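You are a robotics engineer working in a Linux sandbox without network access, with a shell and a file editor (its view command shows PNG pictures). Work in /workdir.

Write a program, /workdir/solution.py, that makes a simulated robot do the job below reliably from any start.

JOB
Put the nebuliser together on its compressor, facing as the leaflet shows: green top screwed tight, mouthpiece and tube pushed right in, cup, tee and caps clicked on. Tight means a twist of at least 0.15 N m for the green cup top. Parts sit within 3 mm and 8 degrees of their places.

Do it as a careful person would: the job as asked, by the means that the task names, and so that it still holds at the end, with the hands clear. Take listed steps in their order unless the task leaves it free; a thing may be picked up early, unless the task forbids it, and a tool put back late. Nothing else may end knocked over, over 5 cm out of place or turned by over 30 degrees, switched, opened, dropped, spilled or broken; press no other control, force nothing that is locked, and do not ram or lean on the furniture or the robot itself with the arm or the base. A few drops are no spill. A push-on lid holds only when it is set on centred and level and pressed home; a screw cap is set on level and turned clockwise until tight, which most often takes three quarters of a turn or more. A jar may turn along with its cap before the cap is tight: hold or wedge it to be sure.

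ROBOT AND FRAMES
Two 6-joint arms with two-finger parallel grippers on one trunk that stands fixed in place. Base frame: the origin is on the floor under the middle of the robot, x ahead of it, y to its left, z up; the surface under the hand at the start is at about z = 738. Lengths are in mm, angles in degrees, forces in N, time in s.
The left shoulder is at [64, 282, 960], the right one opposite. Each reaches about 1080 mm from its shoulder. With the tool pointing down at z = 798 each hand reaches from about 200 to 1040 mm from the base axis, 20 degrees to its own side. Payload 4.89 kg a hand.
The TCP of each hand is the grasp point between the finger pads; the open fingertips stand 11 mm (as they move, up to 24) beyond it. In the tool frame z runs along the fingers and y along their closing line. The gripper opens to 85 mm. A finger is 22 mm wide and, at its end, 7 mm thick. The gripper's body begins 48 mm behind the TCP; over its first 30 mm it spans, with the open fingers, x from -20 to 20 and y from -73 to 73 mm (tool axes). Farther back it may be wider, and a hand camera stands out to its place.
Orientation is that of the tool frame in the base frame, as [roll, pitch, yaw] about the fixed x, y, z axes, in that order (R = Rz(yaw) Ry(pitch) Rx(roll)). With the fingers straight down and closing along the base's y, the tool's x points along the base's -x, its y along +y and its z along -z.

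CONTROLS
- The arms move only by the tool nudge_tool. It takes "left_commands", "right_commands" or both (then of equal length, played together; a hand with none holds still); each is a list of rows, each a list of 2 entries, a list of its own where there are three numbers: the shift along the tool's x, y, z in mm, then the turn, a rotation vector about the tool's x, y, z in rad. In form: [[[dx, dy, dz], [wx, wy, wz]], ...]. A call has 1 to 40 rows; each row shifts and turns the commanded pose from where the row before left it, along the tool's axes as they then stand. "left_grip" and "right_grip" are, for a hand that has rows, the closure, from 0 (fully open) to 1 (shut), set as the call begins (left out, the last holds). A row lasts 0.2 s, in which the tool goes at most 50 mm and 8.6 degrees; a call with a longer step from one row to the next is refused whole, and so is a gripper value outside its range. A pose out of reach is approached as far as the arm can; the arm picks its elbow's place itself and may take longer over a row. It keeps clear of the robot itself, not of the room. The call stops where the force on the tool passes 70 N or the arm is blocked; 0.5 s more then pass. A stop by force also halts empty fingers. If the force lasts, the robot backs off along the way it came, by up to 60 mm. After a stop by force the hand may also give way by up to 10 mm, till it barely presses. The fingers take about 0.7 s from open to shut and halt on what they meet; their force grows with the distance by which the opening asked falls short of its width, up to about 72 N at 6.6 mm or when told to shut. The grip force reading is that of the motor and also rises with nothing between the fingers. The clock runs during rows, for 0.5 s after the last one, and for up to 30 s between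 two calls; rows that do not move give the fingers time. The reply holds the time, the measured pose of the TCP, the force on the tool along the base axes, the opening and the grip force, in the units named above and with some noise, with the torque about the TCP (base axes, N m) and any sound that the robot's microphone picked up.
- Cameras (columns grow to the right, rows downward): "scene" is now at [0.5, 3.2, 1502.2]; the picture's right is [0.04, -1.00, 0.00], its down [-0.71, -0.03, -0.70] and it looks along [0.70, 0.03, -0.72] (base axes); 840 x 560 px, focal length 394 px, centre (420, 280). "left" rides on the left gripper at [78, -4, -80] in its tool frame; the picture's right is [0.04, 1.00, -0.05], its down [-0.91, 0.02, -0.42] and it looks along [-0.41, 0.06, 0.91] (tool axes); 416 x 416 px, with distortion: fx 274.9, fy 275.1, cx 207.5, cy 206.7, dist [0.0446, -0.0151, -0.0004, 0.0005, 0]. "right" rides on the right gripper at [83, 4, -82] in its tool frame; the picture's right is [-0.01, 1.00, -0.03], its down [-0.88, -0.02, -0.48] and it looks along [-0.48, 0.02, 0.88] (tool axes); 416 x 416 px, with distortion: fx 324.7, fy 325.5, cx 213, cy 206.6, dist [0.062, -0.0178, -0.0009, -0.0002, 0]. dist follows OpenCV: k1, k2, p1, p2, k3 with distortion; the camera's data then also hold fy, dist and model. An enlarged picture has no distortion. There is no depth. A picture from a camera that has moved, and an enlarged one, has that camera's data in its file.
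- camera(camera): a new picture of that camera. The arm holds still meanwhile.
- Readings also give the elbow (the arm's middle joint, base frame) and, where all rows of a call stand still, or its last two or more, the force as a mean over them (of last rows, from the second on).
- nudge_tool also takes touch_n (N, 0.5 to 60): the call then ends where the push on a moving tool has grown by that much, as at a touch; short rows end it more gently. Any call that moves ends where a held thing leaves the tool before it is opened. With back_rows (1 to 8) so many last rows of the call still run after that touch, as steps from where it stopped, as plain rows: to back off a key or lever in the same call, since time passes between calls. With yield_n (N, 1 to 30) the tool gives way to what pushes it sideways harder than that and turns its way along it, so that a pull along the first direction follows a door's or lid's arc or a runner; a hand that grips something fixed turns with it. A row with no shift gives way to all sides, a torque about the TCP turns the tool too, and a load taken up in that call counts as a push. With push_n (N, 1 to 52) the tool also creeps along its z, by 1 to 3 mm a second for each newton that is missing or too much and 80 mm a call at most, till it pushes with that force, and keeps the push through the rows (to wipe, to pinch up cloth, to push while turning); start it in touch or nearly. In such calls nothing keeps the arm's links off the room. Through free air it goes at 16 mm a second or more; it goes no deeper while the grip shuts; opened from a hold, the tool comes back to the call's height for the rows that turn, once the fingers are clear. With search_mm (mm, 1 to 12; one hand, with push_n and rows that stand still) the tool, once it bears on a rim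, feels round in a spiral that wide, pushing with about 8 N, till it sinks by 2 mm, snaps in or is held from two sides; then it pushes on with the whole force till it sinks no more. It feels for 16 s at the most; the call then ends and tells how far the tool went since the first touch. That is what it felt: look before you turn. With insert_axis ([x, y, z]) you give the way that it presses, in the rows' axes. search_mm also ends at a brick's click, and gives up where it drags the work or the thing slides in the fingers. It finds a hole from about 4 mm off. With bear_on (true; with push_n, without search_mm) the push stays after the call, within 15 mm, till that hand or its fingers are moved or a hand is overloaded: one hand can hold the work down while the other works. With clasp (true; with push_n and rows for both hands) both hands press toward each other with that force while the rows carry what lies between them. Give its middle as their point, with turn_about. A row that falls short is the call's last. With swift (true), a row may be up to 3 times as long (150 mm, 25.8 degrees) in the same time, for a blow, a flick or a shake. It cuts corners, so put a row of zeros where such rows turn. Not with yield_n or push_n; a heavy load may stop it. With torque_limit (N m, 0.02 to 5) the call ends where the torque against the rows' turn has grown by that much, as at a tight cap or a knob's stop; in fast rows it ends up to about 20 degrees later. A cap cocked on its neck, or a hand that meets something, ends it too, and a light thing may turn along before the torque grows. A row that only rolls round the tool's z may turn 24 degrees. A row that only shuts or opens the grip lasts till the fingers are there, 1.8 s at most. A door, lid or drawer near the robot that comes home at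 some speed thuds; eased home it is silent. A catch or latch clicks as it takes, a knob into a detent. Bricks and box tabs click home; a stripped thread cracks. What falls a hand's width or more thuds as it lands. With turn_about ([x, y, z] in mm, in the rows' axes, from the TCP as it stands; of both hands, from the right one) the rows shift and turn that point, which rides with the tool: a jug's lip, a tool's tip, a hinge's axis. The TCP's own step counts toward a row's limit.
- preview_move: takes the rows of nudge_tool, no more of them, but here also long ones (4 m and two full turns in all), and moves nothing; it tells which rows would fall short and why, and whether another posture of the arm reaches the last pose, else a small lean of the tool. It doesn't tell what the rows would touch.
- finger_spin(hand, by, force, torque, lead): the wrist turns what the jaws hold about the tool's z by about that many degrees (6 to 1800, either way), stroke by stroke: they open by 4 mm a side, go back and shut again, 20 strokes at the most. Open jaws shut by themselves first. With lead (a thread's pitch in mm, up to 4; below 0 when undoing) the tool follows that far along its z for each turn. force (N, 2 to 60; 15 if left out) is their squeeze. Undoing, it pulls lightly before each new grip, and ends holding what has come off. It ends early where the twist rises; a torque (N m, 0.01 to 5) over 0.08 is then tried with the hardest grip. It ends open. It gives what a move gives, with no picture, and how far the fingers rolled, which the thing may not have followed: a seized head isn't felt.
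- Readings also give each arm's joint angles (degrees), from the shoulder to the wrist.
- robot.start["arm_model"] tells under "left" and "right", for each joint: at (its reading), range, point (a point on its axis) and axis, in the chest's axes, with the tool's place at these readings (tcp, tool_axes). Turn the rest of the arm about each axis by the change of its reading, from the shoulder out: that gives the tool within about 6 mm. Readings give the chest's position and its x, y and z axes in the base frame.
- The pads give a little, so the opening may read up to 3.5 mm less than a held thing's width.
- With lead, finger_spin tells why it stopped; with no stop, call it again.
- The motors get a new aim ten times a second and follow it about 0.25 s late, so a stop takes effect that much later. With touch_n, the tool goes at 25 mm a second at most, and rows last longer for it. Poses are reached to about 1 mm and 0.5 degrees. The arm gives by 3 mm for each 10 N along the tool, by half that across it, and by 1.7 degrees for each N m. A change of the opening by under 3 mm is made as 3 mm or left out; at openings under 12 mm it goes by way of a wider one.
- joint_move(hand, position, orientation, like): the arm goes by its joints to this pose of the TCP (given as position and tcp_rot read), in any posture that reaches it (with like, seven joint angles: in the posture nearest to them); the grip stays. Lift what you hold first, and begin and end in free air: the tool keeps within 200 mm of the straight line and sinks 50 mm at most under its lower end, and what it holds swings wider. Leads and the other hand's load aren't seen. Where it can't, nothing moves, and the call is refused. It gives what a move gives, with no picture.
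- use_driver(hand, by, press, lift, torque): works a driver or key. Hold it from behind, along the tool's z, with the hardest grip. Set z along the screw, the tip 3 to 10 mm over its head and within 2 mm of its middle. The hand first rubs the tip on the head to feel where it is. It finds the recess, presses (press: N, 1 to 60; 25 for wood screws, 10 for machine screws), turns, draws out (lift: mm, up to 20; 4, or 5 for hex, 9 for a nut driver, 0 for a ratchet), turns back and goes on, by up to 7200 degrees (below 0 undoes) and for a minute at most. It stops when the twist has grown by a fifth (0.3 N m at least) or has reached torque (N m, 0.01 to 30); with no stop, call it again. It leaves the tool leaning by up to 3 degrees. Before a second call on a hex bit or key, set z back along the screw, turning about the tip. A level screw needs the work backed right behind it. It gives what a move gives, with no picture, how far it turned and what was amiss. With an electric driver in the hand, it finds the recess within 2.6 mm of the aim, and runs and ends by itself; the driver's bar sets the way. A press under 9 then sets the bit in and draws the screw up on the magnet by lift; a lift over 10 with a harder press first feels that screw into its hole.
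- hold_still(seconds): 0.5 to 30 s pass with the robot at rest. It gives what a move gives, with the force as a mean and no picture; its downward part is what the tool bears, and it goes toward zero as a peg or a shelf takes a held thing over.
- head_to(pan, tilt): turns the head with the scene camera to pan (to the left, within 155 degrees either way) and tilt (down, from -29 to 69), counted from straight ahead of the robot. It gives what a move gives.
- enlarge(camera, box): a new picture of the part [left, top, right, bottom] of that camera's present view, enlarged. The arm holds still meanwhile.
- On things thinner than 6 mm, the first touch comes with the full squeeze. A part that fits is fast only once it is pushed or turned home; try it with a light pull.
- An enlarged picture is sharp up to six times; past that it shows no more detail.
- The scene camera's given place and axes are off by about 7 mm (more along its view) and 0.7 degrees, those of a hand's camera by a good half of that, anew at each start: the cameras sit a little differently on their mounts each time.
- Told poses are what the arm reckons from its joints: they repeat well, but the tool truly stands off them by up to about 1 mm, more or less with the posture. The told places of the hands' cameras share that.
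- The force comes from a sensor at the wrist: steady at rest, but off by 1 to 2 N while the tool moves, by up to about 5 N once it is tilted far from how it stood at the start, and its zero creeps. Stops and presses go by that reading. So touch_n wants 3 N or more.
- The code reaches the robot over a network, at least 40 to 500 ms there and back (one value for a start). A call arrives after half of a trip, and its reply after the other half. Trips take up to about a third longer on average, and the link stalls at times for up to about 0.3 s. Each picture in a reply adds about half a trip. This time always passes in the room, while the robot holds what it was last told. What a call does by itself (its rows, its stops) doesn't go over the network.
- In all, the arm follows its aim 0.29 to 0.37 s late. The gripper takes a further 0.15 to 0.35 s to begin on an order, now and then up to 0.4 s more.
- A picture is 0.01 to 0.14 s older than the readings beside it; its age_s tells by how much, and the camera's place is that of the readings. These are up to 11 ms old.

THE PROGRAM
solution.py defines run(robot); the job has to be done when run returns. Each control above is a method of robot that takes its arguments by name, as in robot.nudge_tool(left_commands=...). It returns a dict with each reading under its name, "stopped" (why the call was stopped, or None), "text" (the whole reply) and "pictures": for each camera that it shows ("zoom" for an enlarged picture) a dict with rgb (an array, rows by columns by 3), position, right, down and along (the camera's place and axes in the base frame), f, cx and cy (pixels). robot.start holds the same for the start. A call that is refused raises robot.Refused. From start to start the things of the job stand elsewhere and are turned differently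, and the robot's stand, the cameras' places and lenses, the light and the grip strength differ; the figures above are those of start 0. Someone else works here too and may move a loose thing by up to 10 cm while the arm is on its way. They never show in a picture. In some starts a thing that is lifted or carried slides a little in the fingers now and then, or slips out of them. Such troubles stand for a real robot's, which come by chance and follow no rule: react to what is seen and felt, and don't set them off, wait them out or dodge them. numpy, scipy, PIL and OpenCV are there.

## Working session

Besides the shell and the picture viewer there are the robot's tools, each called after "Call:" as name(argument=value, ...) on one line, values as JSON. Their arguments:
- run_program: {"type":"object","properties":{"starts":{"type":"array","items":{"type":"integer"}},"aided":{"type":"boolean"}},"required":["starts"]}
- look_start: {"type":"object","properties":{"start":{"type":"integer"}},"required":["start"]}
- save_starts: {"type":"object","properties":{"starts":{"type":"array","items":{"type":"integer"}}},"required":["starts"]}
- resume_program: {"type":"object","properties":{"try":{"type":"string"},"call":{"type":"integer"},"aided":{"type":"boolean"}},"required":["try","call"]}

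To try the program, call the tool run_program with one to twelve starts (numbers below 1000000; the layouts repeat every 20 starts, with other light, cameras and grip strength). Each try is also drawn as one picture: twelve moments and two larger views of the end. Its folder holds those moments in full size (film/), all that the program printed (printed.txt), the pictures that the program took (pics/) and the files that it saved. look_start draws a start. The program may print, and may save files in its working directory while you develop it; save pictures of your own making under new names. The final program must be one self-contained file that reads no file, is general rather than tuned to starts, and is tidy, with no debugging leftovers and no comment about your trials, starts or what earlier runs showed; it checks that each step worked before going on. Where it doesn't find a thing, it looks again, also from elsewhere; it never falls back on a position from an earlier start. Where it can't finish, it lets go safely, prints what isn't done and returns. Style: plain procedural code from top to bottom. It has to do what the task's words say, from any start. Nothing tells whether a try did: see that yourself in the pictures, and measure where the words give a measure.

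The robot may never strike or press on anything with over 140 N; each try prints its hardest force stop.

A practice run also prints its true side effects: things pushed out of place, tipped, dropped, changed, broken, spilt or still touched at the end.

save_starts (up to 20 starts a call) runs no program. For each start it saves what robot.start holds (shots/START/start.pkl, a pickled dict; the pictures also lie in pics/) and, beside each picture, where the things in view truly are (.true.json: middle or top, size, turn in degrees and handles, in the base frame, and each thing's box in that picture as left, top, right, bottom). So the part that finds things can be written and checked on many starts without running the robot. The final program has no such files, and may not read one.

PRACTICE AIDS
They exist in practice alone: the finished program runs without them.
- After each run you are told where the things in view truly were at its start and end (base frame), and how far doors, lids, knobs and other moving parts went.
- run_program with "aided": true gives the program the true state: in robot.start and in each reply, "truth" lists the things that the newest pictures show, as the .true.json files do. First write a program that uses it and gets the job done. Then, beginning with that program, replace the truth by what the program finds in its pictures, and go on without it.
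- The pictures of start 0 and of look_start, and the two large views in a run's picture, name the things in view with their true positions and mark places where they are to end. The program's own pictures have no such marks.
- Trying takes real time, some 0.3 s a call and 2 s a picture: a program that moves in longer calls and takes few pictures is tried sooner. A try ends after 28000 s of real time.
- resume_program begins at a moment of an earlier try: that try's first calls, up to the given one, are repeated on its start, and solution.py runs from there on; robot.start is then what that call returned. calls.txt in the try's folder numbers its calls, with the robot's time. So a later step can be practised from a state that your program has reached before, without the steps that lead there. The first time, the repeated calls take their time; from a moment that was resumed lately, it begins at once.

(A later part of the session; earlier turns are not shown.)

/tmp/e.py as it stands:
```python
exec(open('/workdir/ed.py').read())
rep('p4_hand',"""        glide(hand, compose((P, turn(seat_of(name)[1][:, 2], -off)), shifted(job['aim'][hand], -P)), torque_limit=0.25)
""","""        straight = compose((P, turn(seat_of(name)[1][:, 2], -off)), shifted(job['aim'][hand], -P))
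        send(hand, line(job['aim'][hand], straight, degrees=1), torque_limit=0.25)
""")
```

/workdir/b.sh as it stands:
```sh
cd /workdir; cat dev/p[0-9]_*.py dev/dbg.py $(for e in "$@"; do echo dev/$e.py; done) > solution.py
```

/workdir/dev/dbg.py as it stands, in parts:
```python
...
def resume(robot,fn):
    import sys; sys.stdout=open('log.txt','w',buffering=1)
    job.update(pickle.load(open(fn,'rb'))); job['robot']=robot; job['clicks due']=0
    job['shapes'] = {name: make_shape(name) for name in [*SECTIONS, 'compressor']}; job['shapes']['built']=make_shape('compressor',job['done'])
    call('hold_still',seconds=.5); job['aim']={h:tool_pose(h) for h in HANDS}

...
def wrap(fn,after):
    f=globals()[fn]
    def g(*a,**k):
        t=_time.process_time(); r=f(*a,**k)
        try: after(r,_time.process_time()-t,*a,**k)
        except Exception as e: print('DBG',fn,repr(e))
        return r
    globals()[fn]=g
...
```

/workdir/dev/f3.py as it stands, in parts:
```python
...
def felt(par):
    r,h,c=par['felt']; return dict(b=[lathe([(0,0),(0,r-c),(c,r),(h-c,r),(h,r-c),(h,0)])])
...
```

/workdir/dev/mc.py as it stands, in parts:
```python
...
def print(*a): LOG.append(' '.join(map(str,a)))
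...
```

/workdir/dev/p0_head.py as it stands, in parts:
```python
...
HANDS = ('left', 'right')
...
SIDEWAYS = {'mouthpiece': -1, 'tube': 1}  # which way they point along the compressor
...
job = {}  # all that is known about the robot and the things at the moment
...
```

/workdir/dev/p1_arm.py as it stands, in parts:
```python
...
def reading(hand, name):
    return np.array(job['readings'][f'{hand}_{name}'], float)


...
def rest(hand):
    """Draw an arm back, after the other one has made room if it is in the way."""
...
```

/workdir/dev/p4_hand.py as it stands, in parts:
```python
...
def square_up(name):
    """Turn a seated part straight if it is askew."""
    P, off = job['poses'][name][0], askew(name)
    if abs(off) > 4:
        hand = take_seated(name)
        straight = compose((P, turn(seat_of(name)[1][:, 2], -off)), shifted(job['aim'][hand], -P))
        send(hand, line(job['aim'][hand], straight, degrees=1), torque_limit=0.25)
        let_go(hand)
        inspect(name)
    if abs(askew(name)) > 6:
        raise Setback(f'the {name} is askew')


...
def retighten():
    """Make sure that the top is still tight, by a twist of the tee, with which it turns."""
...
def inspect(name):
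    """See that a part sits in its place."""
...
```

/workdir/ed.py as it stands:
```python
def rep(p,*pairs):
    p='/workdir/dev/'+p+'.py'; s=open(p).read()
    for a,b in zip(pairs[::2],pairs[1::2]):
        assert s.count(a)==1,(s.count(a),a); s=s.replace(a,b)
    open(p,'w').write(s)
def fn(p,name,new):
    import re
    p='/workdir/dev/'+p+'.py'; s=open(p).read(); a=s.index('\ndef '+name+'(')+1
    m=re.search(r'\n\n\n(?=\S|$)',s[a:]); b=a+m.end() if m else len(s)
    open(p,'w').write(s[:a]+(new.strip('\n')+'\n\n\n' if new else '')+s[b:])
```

```bash
cd /workdir && sed -n '/DONE cap/,/grip tee/p' runs/047_start915/log.txt | grep -E "fit (take|has_slid)" | cut -c1-110; grep "rec mouthpiece" runs/047_start915/log.txt | head -8 | cut -c1-130; python3 - <<'E'
import glob,re,numpy as np
v=[]
for f in sorted(glob.glob('/workdir/runs/0[34]*/log.txt')):
    L=[l for l in open(f) if 'fit inspect mouthpiece' in l]
    if L: v.append((abs(float(L[0].split()[-1])),f.split('/')[-2]))
v.sort(); print(len(v),np.percentile([a for a,_ in v],[50,90]),v[-8:])
E
cat > dev/e29.py <<'E'

def run(robot):
    resume(robot, '/workdir/runs/047_start915/job_mouthpiece.pkl')
    job['done'].pop()
    wrap('send', lambda r, t, h, p, **o: 'torque_limit' in o and print('   T', reading(h, 'wrist_torque') - job['tare'][h][1], felt(h)))
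    inspect('mouthpiece')
    square_up('mouthpiece')
    job['done'].append('mouthpiece')
    retighten()
    for hand in HANDS:
        rest(hand)
E
python3 - <<'E'
exec(open('/workdir/ed.py').read())
rep('p4_hand',"straight, degrees=1), torque_limit=0.25)","straight, degrees=1), torque_limit=0.5 if name in SIDEWAYS else 0.25)")
E
sh b.sh e29
```

```text
   fit take mouthpiece d [-1.2 -0.  -0.3] [ 0.   0.  -0.1] 0.78 
   fit take mouthpiece d [ 0.3 -0.1 -0.3] [ 0.4  0.7 -0.3] 0.77 
   fit has_slid mouthpiece d [-0.6 -0.4  1. ] [ 1.1 -0.7 -0.3] 0.69 
   fit has_slid mouthpiece d [-0.2 -0.4  0.2] [ 0.3 -0.3 -0.3] 0.72 
   fit has_slid mouthpiece d [-0.6 -0.4  1.1] [ 0.1 -0.8 -0.3] 0.72 
   fit has_slid mouthpiece d [-0.2 -0.3  0.1] [ 1.5 -0.2 -0.4] 0.71 
   fit has_slid mouthpiece d [-0.4 -0.3  0.9] [-1.1 -0.6  0.1] 0.72 
   fit has_slid mouthpiece d [-0.5 -0.4  1.3] [ 0.3 -2.4 -0.3] 0.74 
   fit has_slid mouthpiece d [-0.3 -0.3  0.9] [ 0.  -3.3 -0.4] 0.75 
   fit has_slid mouthpiece d [-0.2 -0.3  0.4] [ 9.2 -0.8 -0.7] 0.74 
   rec mouthpiece scene 1 [ 654. -274.  749.] -> [ 675.7 -282.   760.9] (101, -111) 0.72 col 0.90 1.0s
   rec mouthpiece scene 1 [ 698. -290.  749.] -> [ 675.7 -282.   760.9] (101, -111) 0.72 col 0.90 1.1s
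   rec mouthpiece scene 1 [510. 292. 749.] -> [503.9 284.3 780.7] (0, 67) 0.42 col 0.23 1.1s
   rec mouthpiece scene 1 [ 734. -118.  749.] -> [ 720.6 -122.4  760.9] (101, -173) 0.06 col 0.03 1.0s
   rec mouthpiece right 2 [ 676. -282.  749.] -> [ 668.2 -278.3  766.9] (104, -111) 0.78 col 0.71 2.0s
76 [1.05 3.75] [(3.8, '036_start278'), (4.1, '032_start229'), (4.2, '034_start262'), (5.2, '032_start228'), (8.1, '041_start903'), (8.5, '030_start217'), (9.9, '031_start217'), (10.3, '047_start915')]
```

Call:
resume_program(try="047_start915", call=1044)

```text
start 915: the program ran to its end; ended at 1463 s after 67 calls; force stops 0; side effects: none; picture: runs/048_start915/film.png
truly, at the start (base frame, mm): nebuliser compressor middle [618.0, -19.0, 791.0], turned -173.0 degrees; felt filter middle [765.0, 177.0, 758.0], turned -111.0 degrees; blue jet baffle middle [468.0, 196.0, 769.0], turned -157.0 degrees; mouthpiece middle [668.0, -278.0, 764.0], turned -21.0 degrees; ribbed tube middle [831.0, -278.0, 760.0], turned -179.0 degrees; filter cover middle [722.0, -114.0, 759.0], turned 19.0 degrees; nebuliser cup middle [504.0, 294.0, 766.0], turned 41.0 degrees; green cup top middle [382.0, 226.0, 766.0], turned -40.0 degrees; white tee piece middle [554.0, 162.0, 761.0], turned -119.0 degrees; orange valve cap middle [460.0, -132.0, 754.0], turned 95.0 degrees; drying rack middle [700.0, -231.0, 756.0], turned -82.0 degrees
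truly, at the end (base frame, mm): nebuliser compressor middle [618.0, -17.0, 791.0], turned -175.0 degrees; felt filter middle [563.0, -55.0, 824.0], turned -138.0 degrees; blue jet baffle middle [641.0, -10.0, 860.0], turned -166.0 degrees; mouthpiece middle [685.0, -7.0, 911.0], turned -175.0 degrees; ribbed tube middle [831.0, -278.0, 760.0], turned -179.0 degrees; filter cover middle [564.0, -55.0, 826.0], turned 5.0 degrees; nebuliser cup middle [641.0, -11.0, 846.0], turned 139.0 degrees; green cup top middle [641.0, -11.0, 878.0], turned 176.0 degrees; white tee piece middle [641.0, -11.0, 909.0], turned -175.0 degrees; orange valve cap middle [641.0, -11.0, 934.0], turned 101.0 degrees
```

```bash
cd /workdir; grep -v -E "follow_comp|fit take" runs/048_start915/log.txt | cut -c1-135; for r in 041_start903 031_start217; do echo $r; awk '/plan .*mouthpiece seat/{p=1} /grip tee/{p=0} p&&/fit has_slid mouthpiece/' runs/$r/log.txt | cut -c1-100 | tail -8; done
```

```text
   fit inspect mouthpiece d [-0.2 -0.2  0.2] [-4.4 -0.7  0.2] 0.79 [-0.1 -0.2  0.3] ax [0.5 0.3] yaw 9.8
   fit inspect mouthpiece d [-0.2 -0.2  0.2] [-4.4 -0.7  0.2] 0.79 [-0.1 -0.2  0.3] ax [0.5 0.3] yaw 9.9
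   fit inspect mouthpiece d [ 0.1 -0.7  1.6] [-3.6 -1.4 -0.7] 0.80 [-0.6 -1.2  0.3] ax [1.3 1.6] yaw 9.0
  plan 14 mouthpiece seat right lean 10>10 tip [-0.  -6.7 36.2] room 8.0
  grip mouthpiece 0.7 40.6
   T [ 0.26 -0.11  0.  ] [-0.9  0.6 -0.6]
   fit inspect mouthpiece d [-0.1 -0.2 -0.1] [-0.1 -1.3 -0. ] 0.78 [0.1 0.1 0.2] ax [0.  0.3] yaw 1.6
   fit inspect mouthpiece d [ 0.2  1.  -0.2] [-0.1 -1.4 -0. ] 0.78 [0.1 0.1 0.2] ax [0.  0.3] yaw 1.7
   fit inspect mouthpiece d [-1.1  1.5 -0.7] [-0.1 -0.8  0.7] 0.77 [0.1 0.8 0.1] ax [ 0.  -0.1] yaw 1.1
  grip tee -0.1 49.2
  adv 56 10 short -0.1 F 11.7 aside 2.0
    roll 1 T 0.19 z 0.0 [-2.4 -0.5 12.3]
    roll 1 T 0.70 z 0.0 [-2.2 -0.4 12.6]
041_start903
   fit has_slid mouthpiece d [-0.6  0.5  0.2] [-0.7 -0.2 -0.5] 0.73 
   fit has_slid mouthpiece d [-0.5  0.5  0.1] [ 0.   0.1 -0.2] 0.81 
   fit has_slid mouthpiece d [-0.5  0.4  0. ] [ 0.   0.  -0.2] 0.80 
   fit has_slid mouthpiece d [-0.4  0.3 -0.1] [-3.8  0.1 -1.7] 0.81 
   fit has_slid mouthpiece d [-0.4  0.3  0.1] [-0.  -0.3 -0.1] 0.78 
   fit has_slid mouthpiece d [-0.2  0.5 -0.3] [ 0.1 -0.5 -0.1] 0.82 
   fit has_slid mouthpiece d [-0.1  0.3 -0.5] [ 0.  -0.4 -0.1] 0.82 
   fit has_slid mouthpiece d [-0.2  0.3 -0.2] [-2.7 -0.1 -1.3] 0.82 
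031_start217
```

```bash
cd /workdir && cat dev/p[0-9]_*.py > solution.py && cp solution.py keep/final4.py && awk 'length>120' solution.py; python3 -c "import solution" && python3 - <<'E'
import ast,re
s=open('/workdir/solution.py').read(); t=ast.parse(s)
names=[n.name for n in t.body if isinstance(n,(ast.FunctionDef,ast.ClassDef))]+[x.id for n in t.body if isinstance(n,ast.Assign) for x in ast.walk(n.targets[0]) if isinstance(x,ast.Name)]
print('unused',[n for n in names if len(re.findall(r'\b'+n+r'\b',s))<2], 'dups',[n for n in set(names) if names.count(n)>1], 'open(' in s, 'truth' in s, len(s.split('\n')))
E
```

```text
unused [] dups [] False False 1854
```

Call:
run_program(starts=[508,509,510,511,512,513,514,515,516,517,518,519])

```text
start 508: the program ran to its end; ended at 1241 s after 1075 calls; force stops 0; side effects: none; picture: runs/049_start508/film.png
truly, at the start (base frame, mm): nebuliser compressor middle [613.0, 59.0, 776.0], turned -106.0 degrees; felt filter middle [722.0, -305.0, 742.0], turned 88.0 degrees; blue jet baffle middle [416.0, 234.0, 754.0], turned 174.0 degrees; mouthpiece middle [518.0, -302.0, 744.0], turned 38.0 degrees; ribbed tube middle [790.0, -225.0, 745.0], turned 84.0 degrees; filter cover middle [455.0, -192.0, 744.0], turned -128.0 degrees; nebuliser cup middle [447.0, 173.0, 751.0], turned 8.0 degrees; green cup top middle [762.0, 103.0, 750.0], turned -3.0 degrees; white tee piece middle [551.0, 244.0, 746.0], turned 81.0 degrees; orange valve cap middle [781.0, 345.0, 738.0], turned 76.0 degrees; drying rack middle [678.0, -197.0, 740.0], turned -92.0 degrees
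truly, at the end (base frame, mm): nebuliser compressor middle [612.0, 59.0, 776.0], turned -105.0 degrees; blue jet baffle middle [613.0, 82.0, 846.0], turned -170.0 degrees; mouthpiece middle [625.0, 127.0, 897.0], turned -105.0 degrees; ribbed tube middle [595.0, 15.0, 896.0], turned -105.0 degrees; filter cover middle [629.0, -6.0, 812.0], turned -104.0 degrees; nebuliser cup middle [614.0, 83.0, 832.0], turned -38.0 degrees; green cup top middle [614.0, 83.0, 864.0], turned -81.0 degrees; white tee piece middle [614.0, 83.0, 895.0], turned 75.0 degrees; orange valve cap middle [614.0, 83.0, 921.0], turned 48.0 degrees
The nebuliser is put together.

start 509: the program ran to its end; ended at 3335 s after 2424 calls; force stops 0; side effects: none; picture: runs/049_start509/film.png
truly, at the start (base frame, mm): nebuliser compressor middle [690.0, 18.0, 785.0], turned -23.0 degrees; felt filter middle [903.0, -115.0, 751.0], turned 179.0 degrees; blue jet baffle middle [800.0, 219.0, 763.0], turned 82.0 degrees; mouthpiece middle [628.0, -194.0, 754.0], turned 54.0 degrees; ribbed tube middle [773.0, -306.0, 758.0], turned -8.0 degrees; filter cover middle [553.0, 113.0, 753.0], turned -172.0 degrees; nebuliser cup middle [585.0, 278.0, 760.0], turned -175.0 degrees; green cup top middle [813.0, -151.0, 760.0], turned 110.0 degrees; white tee piece middle [687.0, 158.0, 755.0], turned 171.0 degrees; orange valve cap middle [656.0, 271.0, 748.0], turned -73.0 degrees; drying rack middle [700.0, -256.0, 750.0], turned -46.0 degrees
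truly, at the end (base frame, mm): nebuliser compressor middle [592.0, 18.0, 785.0], turned -79.0 degrees; blue jet baffle middle [583.0, 40.0, 854.0], turned 2.0 degrees; mouthpiece middle [576.0, 84.0, 905.0], turned -80.0 degrees; ribbed tube middle [594.0, -30.0, 906.0], turned -83.0 degrees; filter cover middle [636.0, -33.0, 820.0], turned 104.0 degrees; nebuliser cup middle [584.0, 40.0, 840.0], turned 95.0 degrees; green cup top middle [584.0, 40.0, 873.0], turned -29.0 degrees; white tee piece middle [584.0, 40.0, 903.0], turned -79.0 degrees; orange valve cap middle [584.0, 40.0, 929.0], turned -152.0 degrees
tube: the compressor is not where it was
tube: the tube is not where it was
tube: the tube is not found
tube: the tube is not found
tube: the tube is not found
tube: the tube is not found
tube: the tube is not found
tube: the tube is not found
tube: the tube is not found
tube: the tube is not found
Not done: tube, last check of the top

start 510: the program ran to its end; ended at 1464 s after 1294 calls; force stops 0; side effects: none; picture: runs/049_start510/film.png
truly, at the start (base frame, mm): nebuliser compressor middle [680.0, -77.0, 785.0], turned -4.0 degrees; felt filter middle [522.0, -287.0, 748.0], turned -129.0 degrees; blue jet baffle middle [532.0, 102.0, 761.0], turned 121.0 degrees; mouthpiece middle [668.0, -311.0, 753.0], turned -81.0 degrees; ribbed tube middle [902.0, -173.0, 751.0], turned -107.0 degrees; filter cover middle [809.0, -152.0, 750.0], turned 145.0 degrees; nebuliser cup middle [587.0, 126.0, 758.0], turned -179.0 degrees; green cup top middle [653.0, 392.0, 757.0], turned 130.0 degrees; white tee piece middle [828.0, 108.0, 752.0], turned 159.0 degrees; orange valve cap middle [700.0, 240.0, 744.0], turned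 -147.0 degrees; drying rack middle [715.0, -389.0, 746.0], turned -59.0 degrees
truly, at the end (base frame, mm): nebuliser compressor middle [680.0, -81.0, 785.0], turned -5.0 degrees; mouthpiece middle [603.0, -78.0, 920.0], turned -5.0 degrees; ribbed tube middle [730.0, -91.0, 919.0], turned -6.0 degrees; filter cover middle [747.0, -50.0, 825.0], turned 175.0 degrees; nebuliser cup middle [654.0, -83.0, 847.0], turned -61.0 degrees; green cup top middle [654.0, -83.0, 883.0], turned -58.0 degrees; white tee piece middle [654.0, -83.0, 917.0], turned -5.0 degrees; orange valve cap middle [654.0, -83.0, 945.0], turned -166.0 degrees
filter: the fingers got no hold of the filter
The nebuliser is put together.

start 511: the program ran to its end; ended at 1226 s after 1055 calls; force stops 0; side effects: none; picture: runs/049_start511/film.png
truly, at the start (base frame, mm): nebuliser compressor middle [600.0, 13.0, 790.0], turned -7.0 degrees; felt filter middle [610.0, 186.0, 756.0], turned -69.0 degrees; blue jet baffle middle [720.0, 185.0, 768.0], turned -146.0 degrees; mouthpiece middle [629.0, -147.0, 759.0], turned -109.0 degrees; ribbed tube middle [894.0, -259.0, 759.0], turned -111.0 degrees; filter cover middle [722.0, -115.0, 758.0], turned -93.0 degrees; nebuliser cup middle [564.0, 378.0, 765.0], turned -165.0 degrees; green cup top middle [504.0, -157.0, 765.0], turned -4.0 degrees; white tee piece middle [812.0, 176.0, 760.0], turned -127.0 degrees; orange valve cap middle [738.0, 232.0, 753.0], turned -156.0 degrees; drying rack middle [742.0, -244.0, 754.0], turned -109.0 degrees
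truly, at the end (base frame, mm): nebuliser compressor middle [596.0, 13.0, 790.0], turned -9.0 degrees; felt filter middle [658.0, 38.0, 824.0], turned -76.0 degrees; blue jet baffle middle [572.0, 13.0, 860.0], turned -171.0 degrees; mouthpiece middle [527.0, 19.0, 911.0], turned -9.0 degrees; ribbed tube middle [640.0, 2.0, 911.0], turned -9.0 degrees; filter cover middle [658.0, 38.0, 826.0], turned -8.0 degrees; nebuliser cup middle [572.0, 13.0, 846.0], turned 116.0 degrees; green cup top middle [572.0, 13.0, 879.0], turned 130.0 degrees; white tee piece middle [572.0, 13.0, 909.0], turned 171.0 degrees; orange valve cap middle [572.0, 13.0, 935.0], turned -179.0 degrees
The nebuliser is put together.

start 512: the program ran to its end; ended at 1545 s after 1418 calls; force stops 0; side effects: none; picture: runs/049_start512/film.png
truly, at the start (base frame, mm): nebuliser compressor middle [693.0, -54.0, 790.0], turned -90.0 degrees; felt filter middle [894.0, -49.0, 752.0], turned -169.0 degrees; blue jet baffle middle [595.0, 83.0, 765.0], turned -54.0 degrees; mouthpiece middle [666.0, -333.0, 760.0], turned -81.0 degrees; ribbed tube middle [776.0, -242.0, 759.0], turned 36.0 degrees; filter cover middle [843.0, -171.0, 755.0], turned -80.0 degrees; nebuliser cup middle [711.0, 217.0, 762.0], turned -178.0 degrees; green cup top middle [513.0, -19.0, 762.0], turned -24.0 degrees; white tee piece middle [847.0, 180.0, 757.0], turned -5.0 degrees; orange valve cap middle [665.0, 114.0, 748.0], turned 157.0 degrees; drying rack middle [683.0, -281.0, 750.0], turned -57.0 degrees
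truly, at the end (base frame, mm): nebuliser compressor middle [691.0, -54.0, 790.0], turned -90.0 degrees; felt filter middle [728.0, -118.0, 827.0], turned -169.0 degrees; blue jet baffle middle [688.0, -28.0, 866.0], turned -53.0 degrees; mouthpiece middle [687.0, 21.0, 922.0], turned -90.0 degrees; ribbed tube middle [687.0, -104.0, 923.0], turned -90.0 degrees; filter cover middle [728.0, -118.0, 829.0], turned -91.0 degrees; nebuliser cup middle [687.0, -28.0, 851.0], turned 140.0 degrees; green cup top middle [687.0, -28.0, 886.0], turned 26.0 degrees; white tee piece middle [687.0, -28.0, 920.0], turned -90.0 degrees; orange valve cap middle [687.0, -28.0, 948.0], turned 158.0 degrees
top: the top did not slide onto its seat
top: the top did not slide onto its seat
mouthpiece: the mouthpiece is not right home
The nebuliser is put together.

start 513: the program ran to its end; ended at 1376 s after 1269 calls; force stops 0; side effects: none; picture: runs/049_start513/film.png
truly, at the start (base frame, mm): nebuliser compressor middle [707.0, 60.0, 792.0], turned -106.0 degrees; felt filter middle [493.0, -85.0, 758.0], turned -178.0 degrees; blue jet baffle middle [547.0, 228.0, 770.0], turned -106.0 degrees; mouthpiece middle [749.0, -120.0, 766.0], turned -76.0 degrees; ribbed tube middle [865.0, -142.0, 764.0], turned 165.0 degrees; filter cover middle [592.0, 458.0, 760.0], turned 170.0 degrees; nebuliser cup middle [517.0, 57.0, 767.0], turned -49.0 degrees; green cup top middle [578.0, -90.0, 767.0], turned -14.0 degrees; white tee piece middle [716.0, 313.0, 762.0], turned 92.0 degrees; orange valve cap middle [864.0, 375.0, 754.0], turned 116.0 degrees; drying rack middle [784.0, -140.0, 756.0], turned -76.0 degrees
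truly, at the end (base frame, mm): nebuliser compressor middle [704.0, 61.0, 792.0], turned -110.0 degrees; blue jet baffle middle [709.0, 85.0, 864.0], turned -126.0 degrees; mouthpiece middle [725.0, 128.0, 916.0], turned -110.0 degrees; ribbed tube middle [684.0, 18.0, 916.0], turned -110.0 degrees; filter cover middle [716.0, -7.0, 829.0], turned 68.0 degrees; nebuliser cup middle [709.0, 85.0, 850.0], turned -34.0 degrees; green cup top middle [709.0, 85.0, 883.0], turned 155.0 degrees; white tee piece middle [709.0, 85.0, 914.0], turned 70.0 degrees; orange valve cap middle [709.0, 85.0, 940.0], turned 81.0 degrees
mouthpiece: the compressor is not where it was
The nebuliser is put together.

start 514: the program ran to its end; ended at 1556 s after 1107 calls; force stops 0; side effects: none; picture: runs/049_start514/film.png
truly, at the start (base frame, mm): nebuliser compressor middle [615.0, 40.0, 788.0], turned -80.0 degrees; felt filter middle [768.0, -40.0, 751.0], turned -88.0 degrees; blue jet baffle middle [420.0, 209.0, 764.0], turned 165.0 degrees; mouthpiece middle [690.0, -113.0, 759.0], turned 5.0 degrees; ribbed tube middle [827.0, -249.0, 754.0], turned 50.0 degrees; filter cover middle [550.0, -143.0, 753.0], turned 2.0 degrees; nebuliser cup middle [721.0, 168.0, 761.0], turned -93.0 degrees; green cup top middle [535.0, 418.0, 761.0], turned 57.0 degrees; white tee piece middle [701.0, 279.0, 756.0], turned -129.0 degrees; orange valve cap middle [622.0, 215.0, 747.0], turned -89.0 degrees; drying rack middle [710.0, -162.0, 749.0], turned -57.0 degrees
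truly, at the end (base frame, mm): nebuliser compressor middle [613.0, 40.0, 788.0], turned -82.0 degrees; mouthpiece middle [598.0, 113.0, 918.0], turned -82.0 degrees; ribbed tube middle [616.0, -9.0, 919.0], turned -82.0 degrees; filter cover middle [657.0, -16.0, 826.0], turned -82.0 degrees; nebuliser cup middle [605.0, 65.0, 848.0], turned -50.0 degrees; green cup top middle [605.0, 65.0, 883.0], turned 92.0 degrees; white tee piece middle [605.0, 65.0, 916.0], turned -82.0 degrees; orange valve cap middle [605.0, 65.0, 944.0], turned -110.0 degrees
The nebuliser is put together.

start 515: the program ran to its end; ended at 1438 s after 1151 calls; force stops 0; side effects: none; picture: runs/049_start515/film.png
truly, at the start (base frame, mm): nebuliser compressor middle [618.0, -19.0, 791.0], turned -173.0 degrees; felt filter middle [765.0, 177.0, 758.0], turned -111.0 degrees; blue jet baffle middle [468.0, 196.0, 769.0], turned -157.0 degrees; mouthpiece middle [668.0, -278.0, 764.0], turned -21.0 degrees; ribbed tube middle [831.0, -278.0, 760.0], turned -179.0 degrees; filter cover middle [722.0, -114.0, 759.0], turned 19.0 degrees; nebuliser cup middle [504.0, 294.0, 766.0], turned 41.0 degrees; green cup top middle [382.0, 226.0, 766.0], turned -40.0 degrees; white tee piece middle [576.0, 165.0, 761.0], turned -104.0 degrees; orange valve cap middle [460.0, -132.0, 754.0], turned 95.0 degrees; nebuliser leaflet middle [916.0, 142.0, 878.0], turned -93.0 degrees; drying rack middle [700.0, -231.0, 756.0], turned -82.0 degrees
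truly, at the end (base frame, mm): nebuliser compressor middle [618.0, -18.0, 791.0], turned -174.0 degrees; felt filter middle [565.0, -57.0, 824.0], turned -134.0 degrees; mouthpiece middle [685.0, -7.0, 911.0], turned -174.0 degrees; ribbed tube middle [572.0, -19.0, 911.0], turned -173.0 degrees; filter cover middle [564.0, -57.0, 826.0], turned 5.0 degrees; nebuliser cup middle [640.0, -11.0, 846.0], turned 171.0 degrees; green cup top middle [640.0, -11.0, 878.0], turned 176.0 degrees; white tee piece middle [640.0, -11.0, 909.0], turned -174.0 degrees; orange valve cap middle [640.0, -11.0, 934.0], turned 102.0 degrees
The nebuliser is put together.

start 516: the program ran to its end; ended at 1421 s after 1255 calls; force stops 0; side effects: none; picture: runs/049_start516/film.png
truly, at the start (base frame, mm): nebuliser compressor middle [667.0, -128.0, 785.0], turned -8.0 degrees; felt filter middle [758.0, 147.0, 751.0], turned 49.0 degrees; blue jet baffle middle [841.0, -41.0, 762.0], turned -127.0 degrees; mouthpiece middle [779.0, -197.0, 753.0], turned -102.0 degrees; ribbed tube middle [746.0, -315.0, 753.0], turned 86.0 degrees; filter cover middle [463.0, -64.0, 753.0], turned 69.0 degrees; nebuliser cup middle [702.0, 58.0, 760.0], turned -109.0 degrees; green cup top middle [624.0, 172.0, 759.0], turned 80.0 degrees; white tee piece middle [602.0, 293.0, 769.0], turned -175.0 degrees; orange valve cap middle [669.0, -242.0, 747.0], turned -103.0 degrees; drying rack middle [658.0, -355.0, 749.0], turned -79.0 degrees; nebuliser leaflet middle [975.0, -76.0, 879.0], turned -93.0 degrees
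truly, at the end (base frame, mm): nebuliser compressor middle [665.0, -133.0, 785.0], turned -10.0 degrees; felt filter middle [729.0, -110.0, 819.0], turned 24.0 degrees; mouthpiece middle [596.0, -125.0, 907.0], turned -10.0 degrees; ribbed tube middle [711.0, -145.0, 907.0], turned -10.0 degrees; filter cover middle [729.0, -109.0, 821.0], turned -9.0 degrees; nebuliser cup middle [641.0, -133.0, 841.0], turned -162.0 degrees; green cup top middle [641.0, -133.0, 874.0], turned -28.0 degrees; white tee piece middle [641.0, -133.0, 905.0], turned 170.0 degrees; orange valve cap middle [641.0, -133.0, 931.0], turned -127.0 degrees
cup: the cup is not where it was
mouthpiece: the mouthpiece did not slide onto its seat
The nebuliser is put together.

start 517: the program ran to its end; ended at 1344 s after 1157 calls; force stops 0; side effects: none; picture: runs/049_start517/film.png
truly, at the start (base frame, mm): nebuliser compressor middle [685.0, 6.0, 794.0], turned 124.0 degrees; felt filter middle [857.0, 82.0, 759.0], turned 54.0 degrees; blue jet baffle middle [845.0, 133.0, 771.0], turned 112.0 degrees; mouthpiece middle [834.0, -57.0, 761.0], turned 83.0 degrees; ribbed tube middle [912.0, -176.0, 762.0], turned 51.0 degrees; filter cover middle [492.0, -2.0, 761.0], turned -145.0 degrees; nebuliser cup middle [710.0, 444.0, 768.0], turned 177.0 degrees; green cup top middle [566.0, 153.0, 768.0], turned 45.0 degrees; white tee piece middle [655.0, 226.0, 763.0], turned 65.0 degrees; orange valve cap middle [754.0, 258.0, 755.0], turned -163.0 degrees; drying rack middle [774.0, -216.0, 757.0], turned -81.0 degrees
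truly, at the end (base frame, mm): nebuliser compressor middle [686.0, 7.0, 794.0], turned 124.0 degrees; felt filter middle [622.0, 37.0, 830.0], turned 43.0 degrees; blue jet baffle middle [703.0, -11.0, 868.0], turned 87.0 degrees; mouthpiece middle [730.0, -50.0, 921.0], turned 124.0 degrees; ribbed tube middle [662.0, 49.0, 921.0], turned 124.0 degrees; filter cover middle [622.0, 37.0, 832.0], turned -56.0 degrees; nebuliser cup middle [703.0, -11.0, 853.0], turned -9.0 degrees; green cup top middle [703.0, -11.0, 887.0], turned 127.0 degrees; white tee piece middle [703.0, -11.0, 919.0], turned 125.0 degrees; orange valve cap middle [703.0, -11.0, 946.0], turned 172.0 degrees
The nebuliser is put together.

start 518: the program ran to its end; ended at 1414 s after 1164 calls; force stops 0; side effects: none; picture: runs/049_start518/film.png
truly, at the start (base frame, mm): nebuliser compressor middle [777.0, -66.0, 784.0], turned 177.0 degrees; felt filter middle [581.0, 193.0, 748.0], turned 127.0 degrees; blue jet baffle middle [690.0, 137.0, 760.0], turned 173.0 degrees; mouthpiece middle [753.0, -279.0, 755.0], turned -33.0 degrees; ribbed tube middle [885.0, -356.0, 751.0], turned 52.0 degrees; filter cover middle [685.0, -360.0, 750.0], turned 115.0 degrees; nebuliser cup middle [799.0, 453.0, 757.0], turned -115.0 degrees; green cup top middle [570.0, -286.0, 757.0], turned -32.0 degrees; white tee piece middle [740.0, 93.0, 752.0], turned -105.0 degrees; orange valve cap middle [890.0, 125.0, 744.0], turned -53.0 degrees; drying rack middle [806.0, -253.0, 746.0], turned -95.0 degrees
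truly, at the end (base frame, mm): nebuliser compressor middle [708.0, -75.0, 784.0], turned 178.0 degrees; felt filter middle [643.0, -109.0, 821.0], turned 109.0 degrees; blue jet baffle middle [733.0, -71.0, 860.0], turned 172.0 degrees; mouthpiece middle [782.0, -74.0, 916.0], turned 178.0 degrees; ribbed tube middle [658.0, -69.0, 915.0], turned 178.0 degrees; filter cover middle [644.0, -109.0, 823.0], turned 178.0 degrees; nebuliser cup middle [733.0, -72.0, 845.0], turned 166.0 degrees; green cup top middle [733.0, -72.0, 880.0], turned -153.0 degrees; white tee piece middle [733.0, -72.0, 913.0], turned 178.0 degrees; orange valve cap middle [733.0, -72.0, 941.0], turned -68.0 degrees
filter: the compressor is not measured well
The nebuliser is put together.

start 519: the program ran to its end; ended at 1312 s after 1211 calls; force stops 0; side effects: none; picture: runs/049_start519/film.png
truly, at the start (base frame, mm): nebuliser compressor middle [640.0, 49.0, 780.0], turned -98.0 degrees; felt filter middle [826.0, 23.0, 744.0], turned -115.0 degrees; blue jet baffle middle [498.0, 135.0, 757.0], turned -167.0 degrees; mouthpiece middle [647.0, -261.0, 747.0], turned -94.0 degrees; ribbed tube middle [793.0, -68.0, 747.0], turned 26.0 degrees; filter cover middle [900.0, -216.0, 746.0], turned 170.0 degrees; nebuliser cup middle [774.0, 278.0, 754.0], turned -124.0 degrees; green cup top middle [606.0, 345.0, 753.0], turned -139.0 degrees; white tee piece middle [817.0, 206.0, 749.0], turned 8.0 degrees; orange valve cap middle [675.0, 391.0, 740.0], turned 152.0 degrees; drying rack middle [730.0, -247.0, 742.0], turned -106.0 degrees; nebuliser leaflet middle [1036.0, -7.0, 871.0], turned -88.0 degrees
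truly, at the end (base frame, mm): nebuliser compressor middle [637.0, 51.0, 780.0], turned -101.0 degrees; mouthpiece middle [646.0, 123.0, 906.0], turned -101.0 degrees; ribbed tube middle [624.0, 5.0, 906.0], turned -101.0 degrees; filter cover middle [660.0, -15.0, 817.0], turned -100.0 degrees; nebuliser cup middle [637.0, 76.0, 838.0], turned -174.0 degrees; green cup top middle [637.0, 76.0, 872.0], turned -45.0 degrees; white tee piece middle [637.0, 76.0, 904.0], turned -101.0 degrees; orange valve cap middle [637.0, 76.0, 931.0], turned 126.0 degrees
The nebuliser is put together.
```

```bash
cd /workdir && ls runs | tail -15 && ls runs/049_start509 && cat runs/049_start509/printed.txt && wc -l runs/049_start509/calls.txt && wc -l dev/p[0-9]_*.py && ls runs/049_start509/pics | tail -60
```

```text
047_start918
047_start926
048_start915
049_start508
049_start509
049_start510
049_start511
049_start512
049_start513
049_start514
049_start515
049_start516
049_start517
049_start518
049_start519
calls.txt
film
film.png
pics
printed.txt
solution.py
tube: the compressor is not where it was
tube: the tube is not where it was
tube: the tube is not found
tube: the tube is not found
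tube: the tube is not found
tube: the tube is not found
tube: the tube is not found
tube: the tube is not found
tube: the tube is not found
tube: the tube is not found
Not done: tube, last check of the top
2424 runs/049_start509/calls.txt
  188 dev/p0_head.py
  342 dev/p1_arm.py
  264 dev/p2_fit.py
  435 dev/p3_find.py
  519 dev/p4_hand.py
  105 dev/p5_run.py
 1853 total
605_zoom.json
605_zoom.png
615_zoom.json
615_zoom.png
620_zoom.json
620_zoom.png
622_zoom.json
622_zoom.png
686_zoom.json
686_zoom.png
691_zoom.json
691_zoom.png
702_zoom.json
702_zoom.png
709_zoom.json
709_zoom.png
714_zoom.json
714_zoom.png
732_zoom.json
732_zoom.png
738_zoom.json
738_zoom.png
746_zoom.json
746_zoom.png
753_zoom.json
753_zoom.png
758_zoom.json
758_zoom.png
760_zoom.json
760_zoom.png
809_zoom.json
809_zoom.png
814_zoom.json
814_zoom.png
823_zoom.json
823_zoom.png
833_zoom.json
833_zoom.png
838_zoom.json
838_zoom.png
840_zoom.json
840_zoom.png
890_zoom.json
890_zoom.png
895_zoom.json
895_zoom.png
903_zoom.json
903_zoom.png
910_zoom.json
910_zoom.png
915_zoom.json
915_zoom.png
920_zoom.json
920_zoom.png
924_zoom.json
924_zoom.png
993_zoom.json
993_zoom.png
998_zoom.json
998_zoom.png
```

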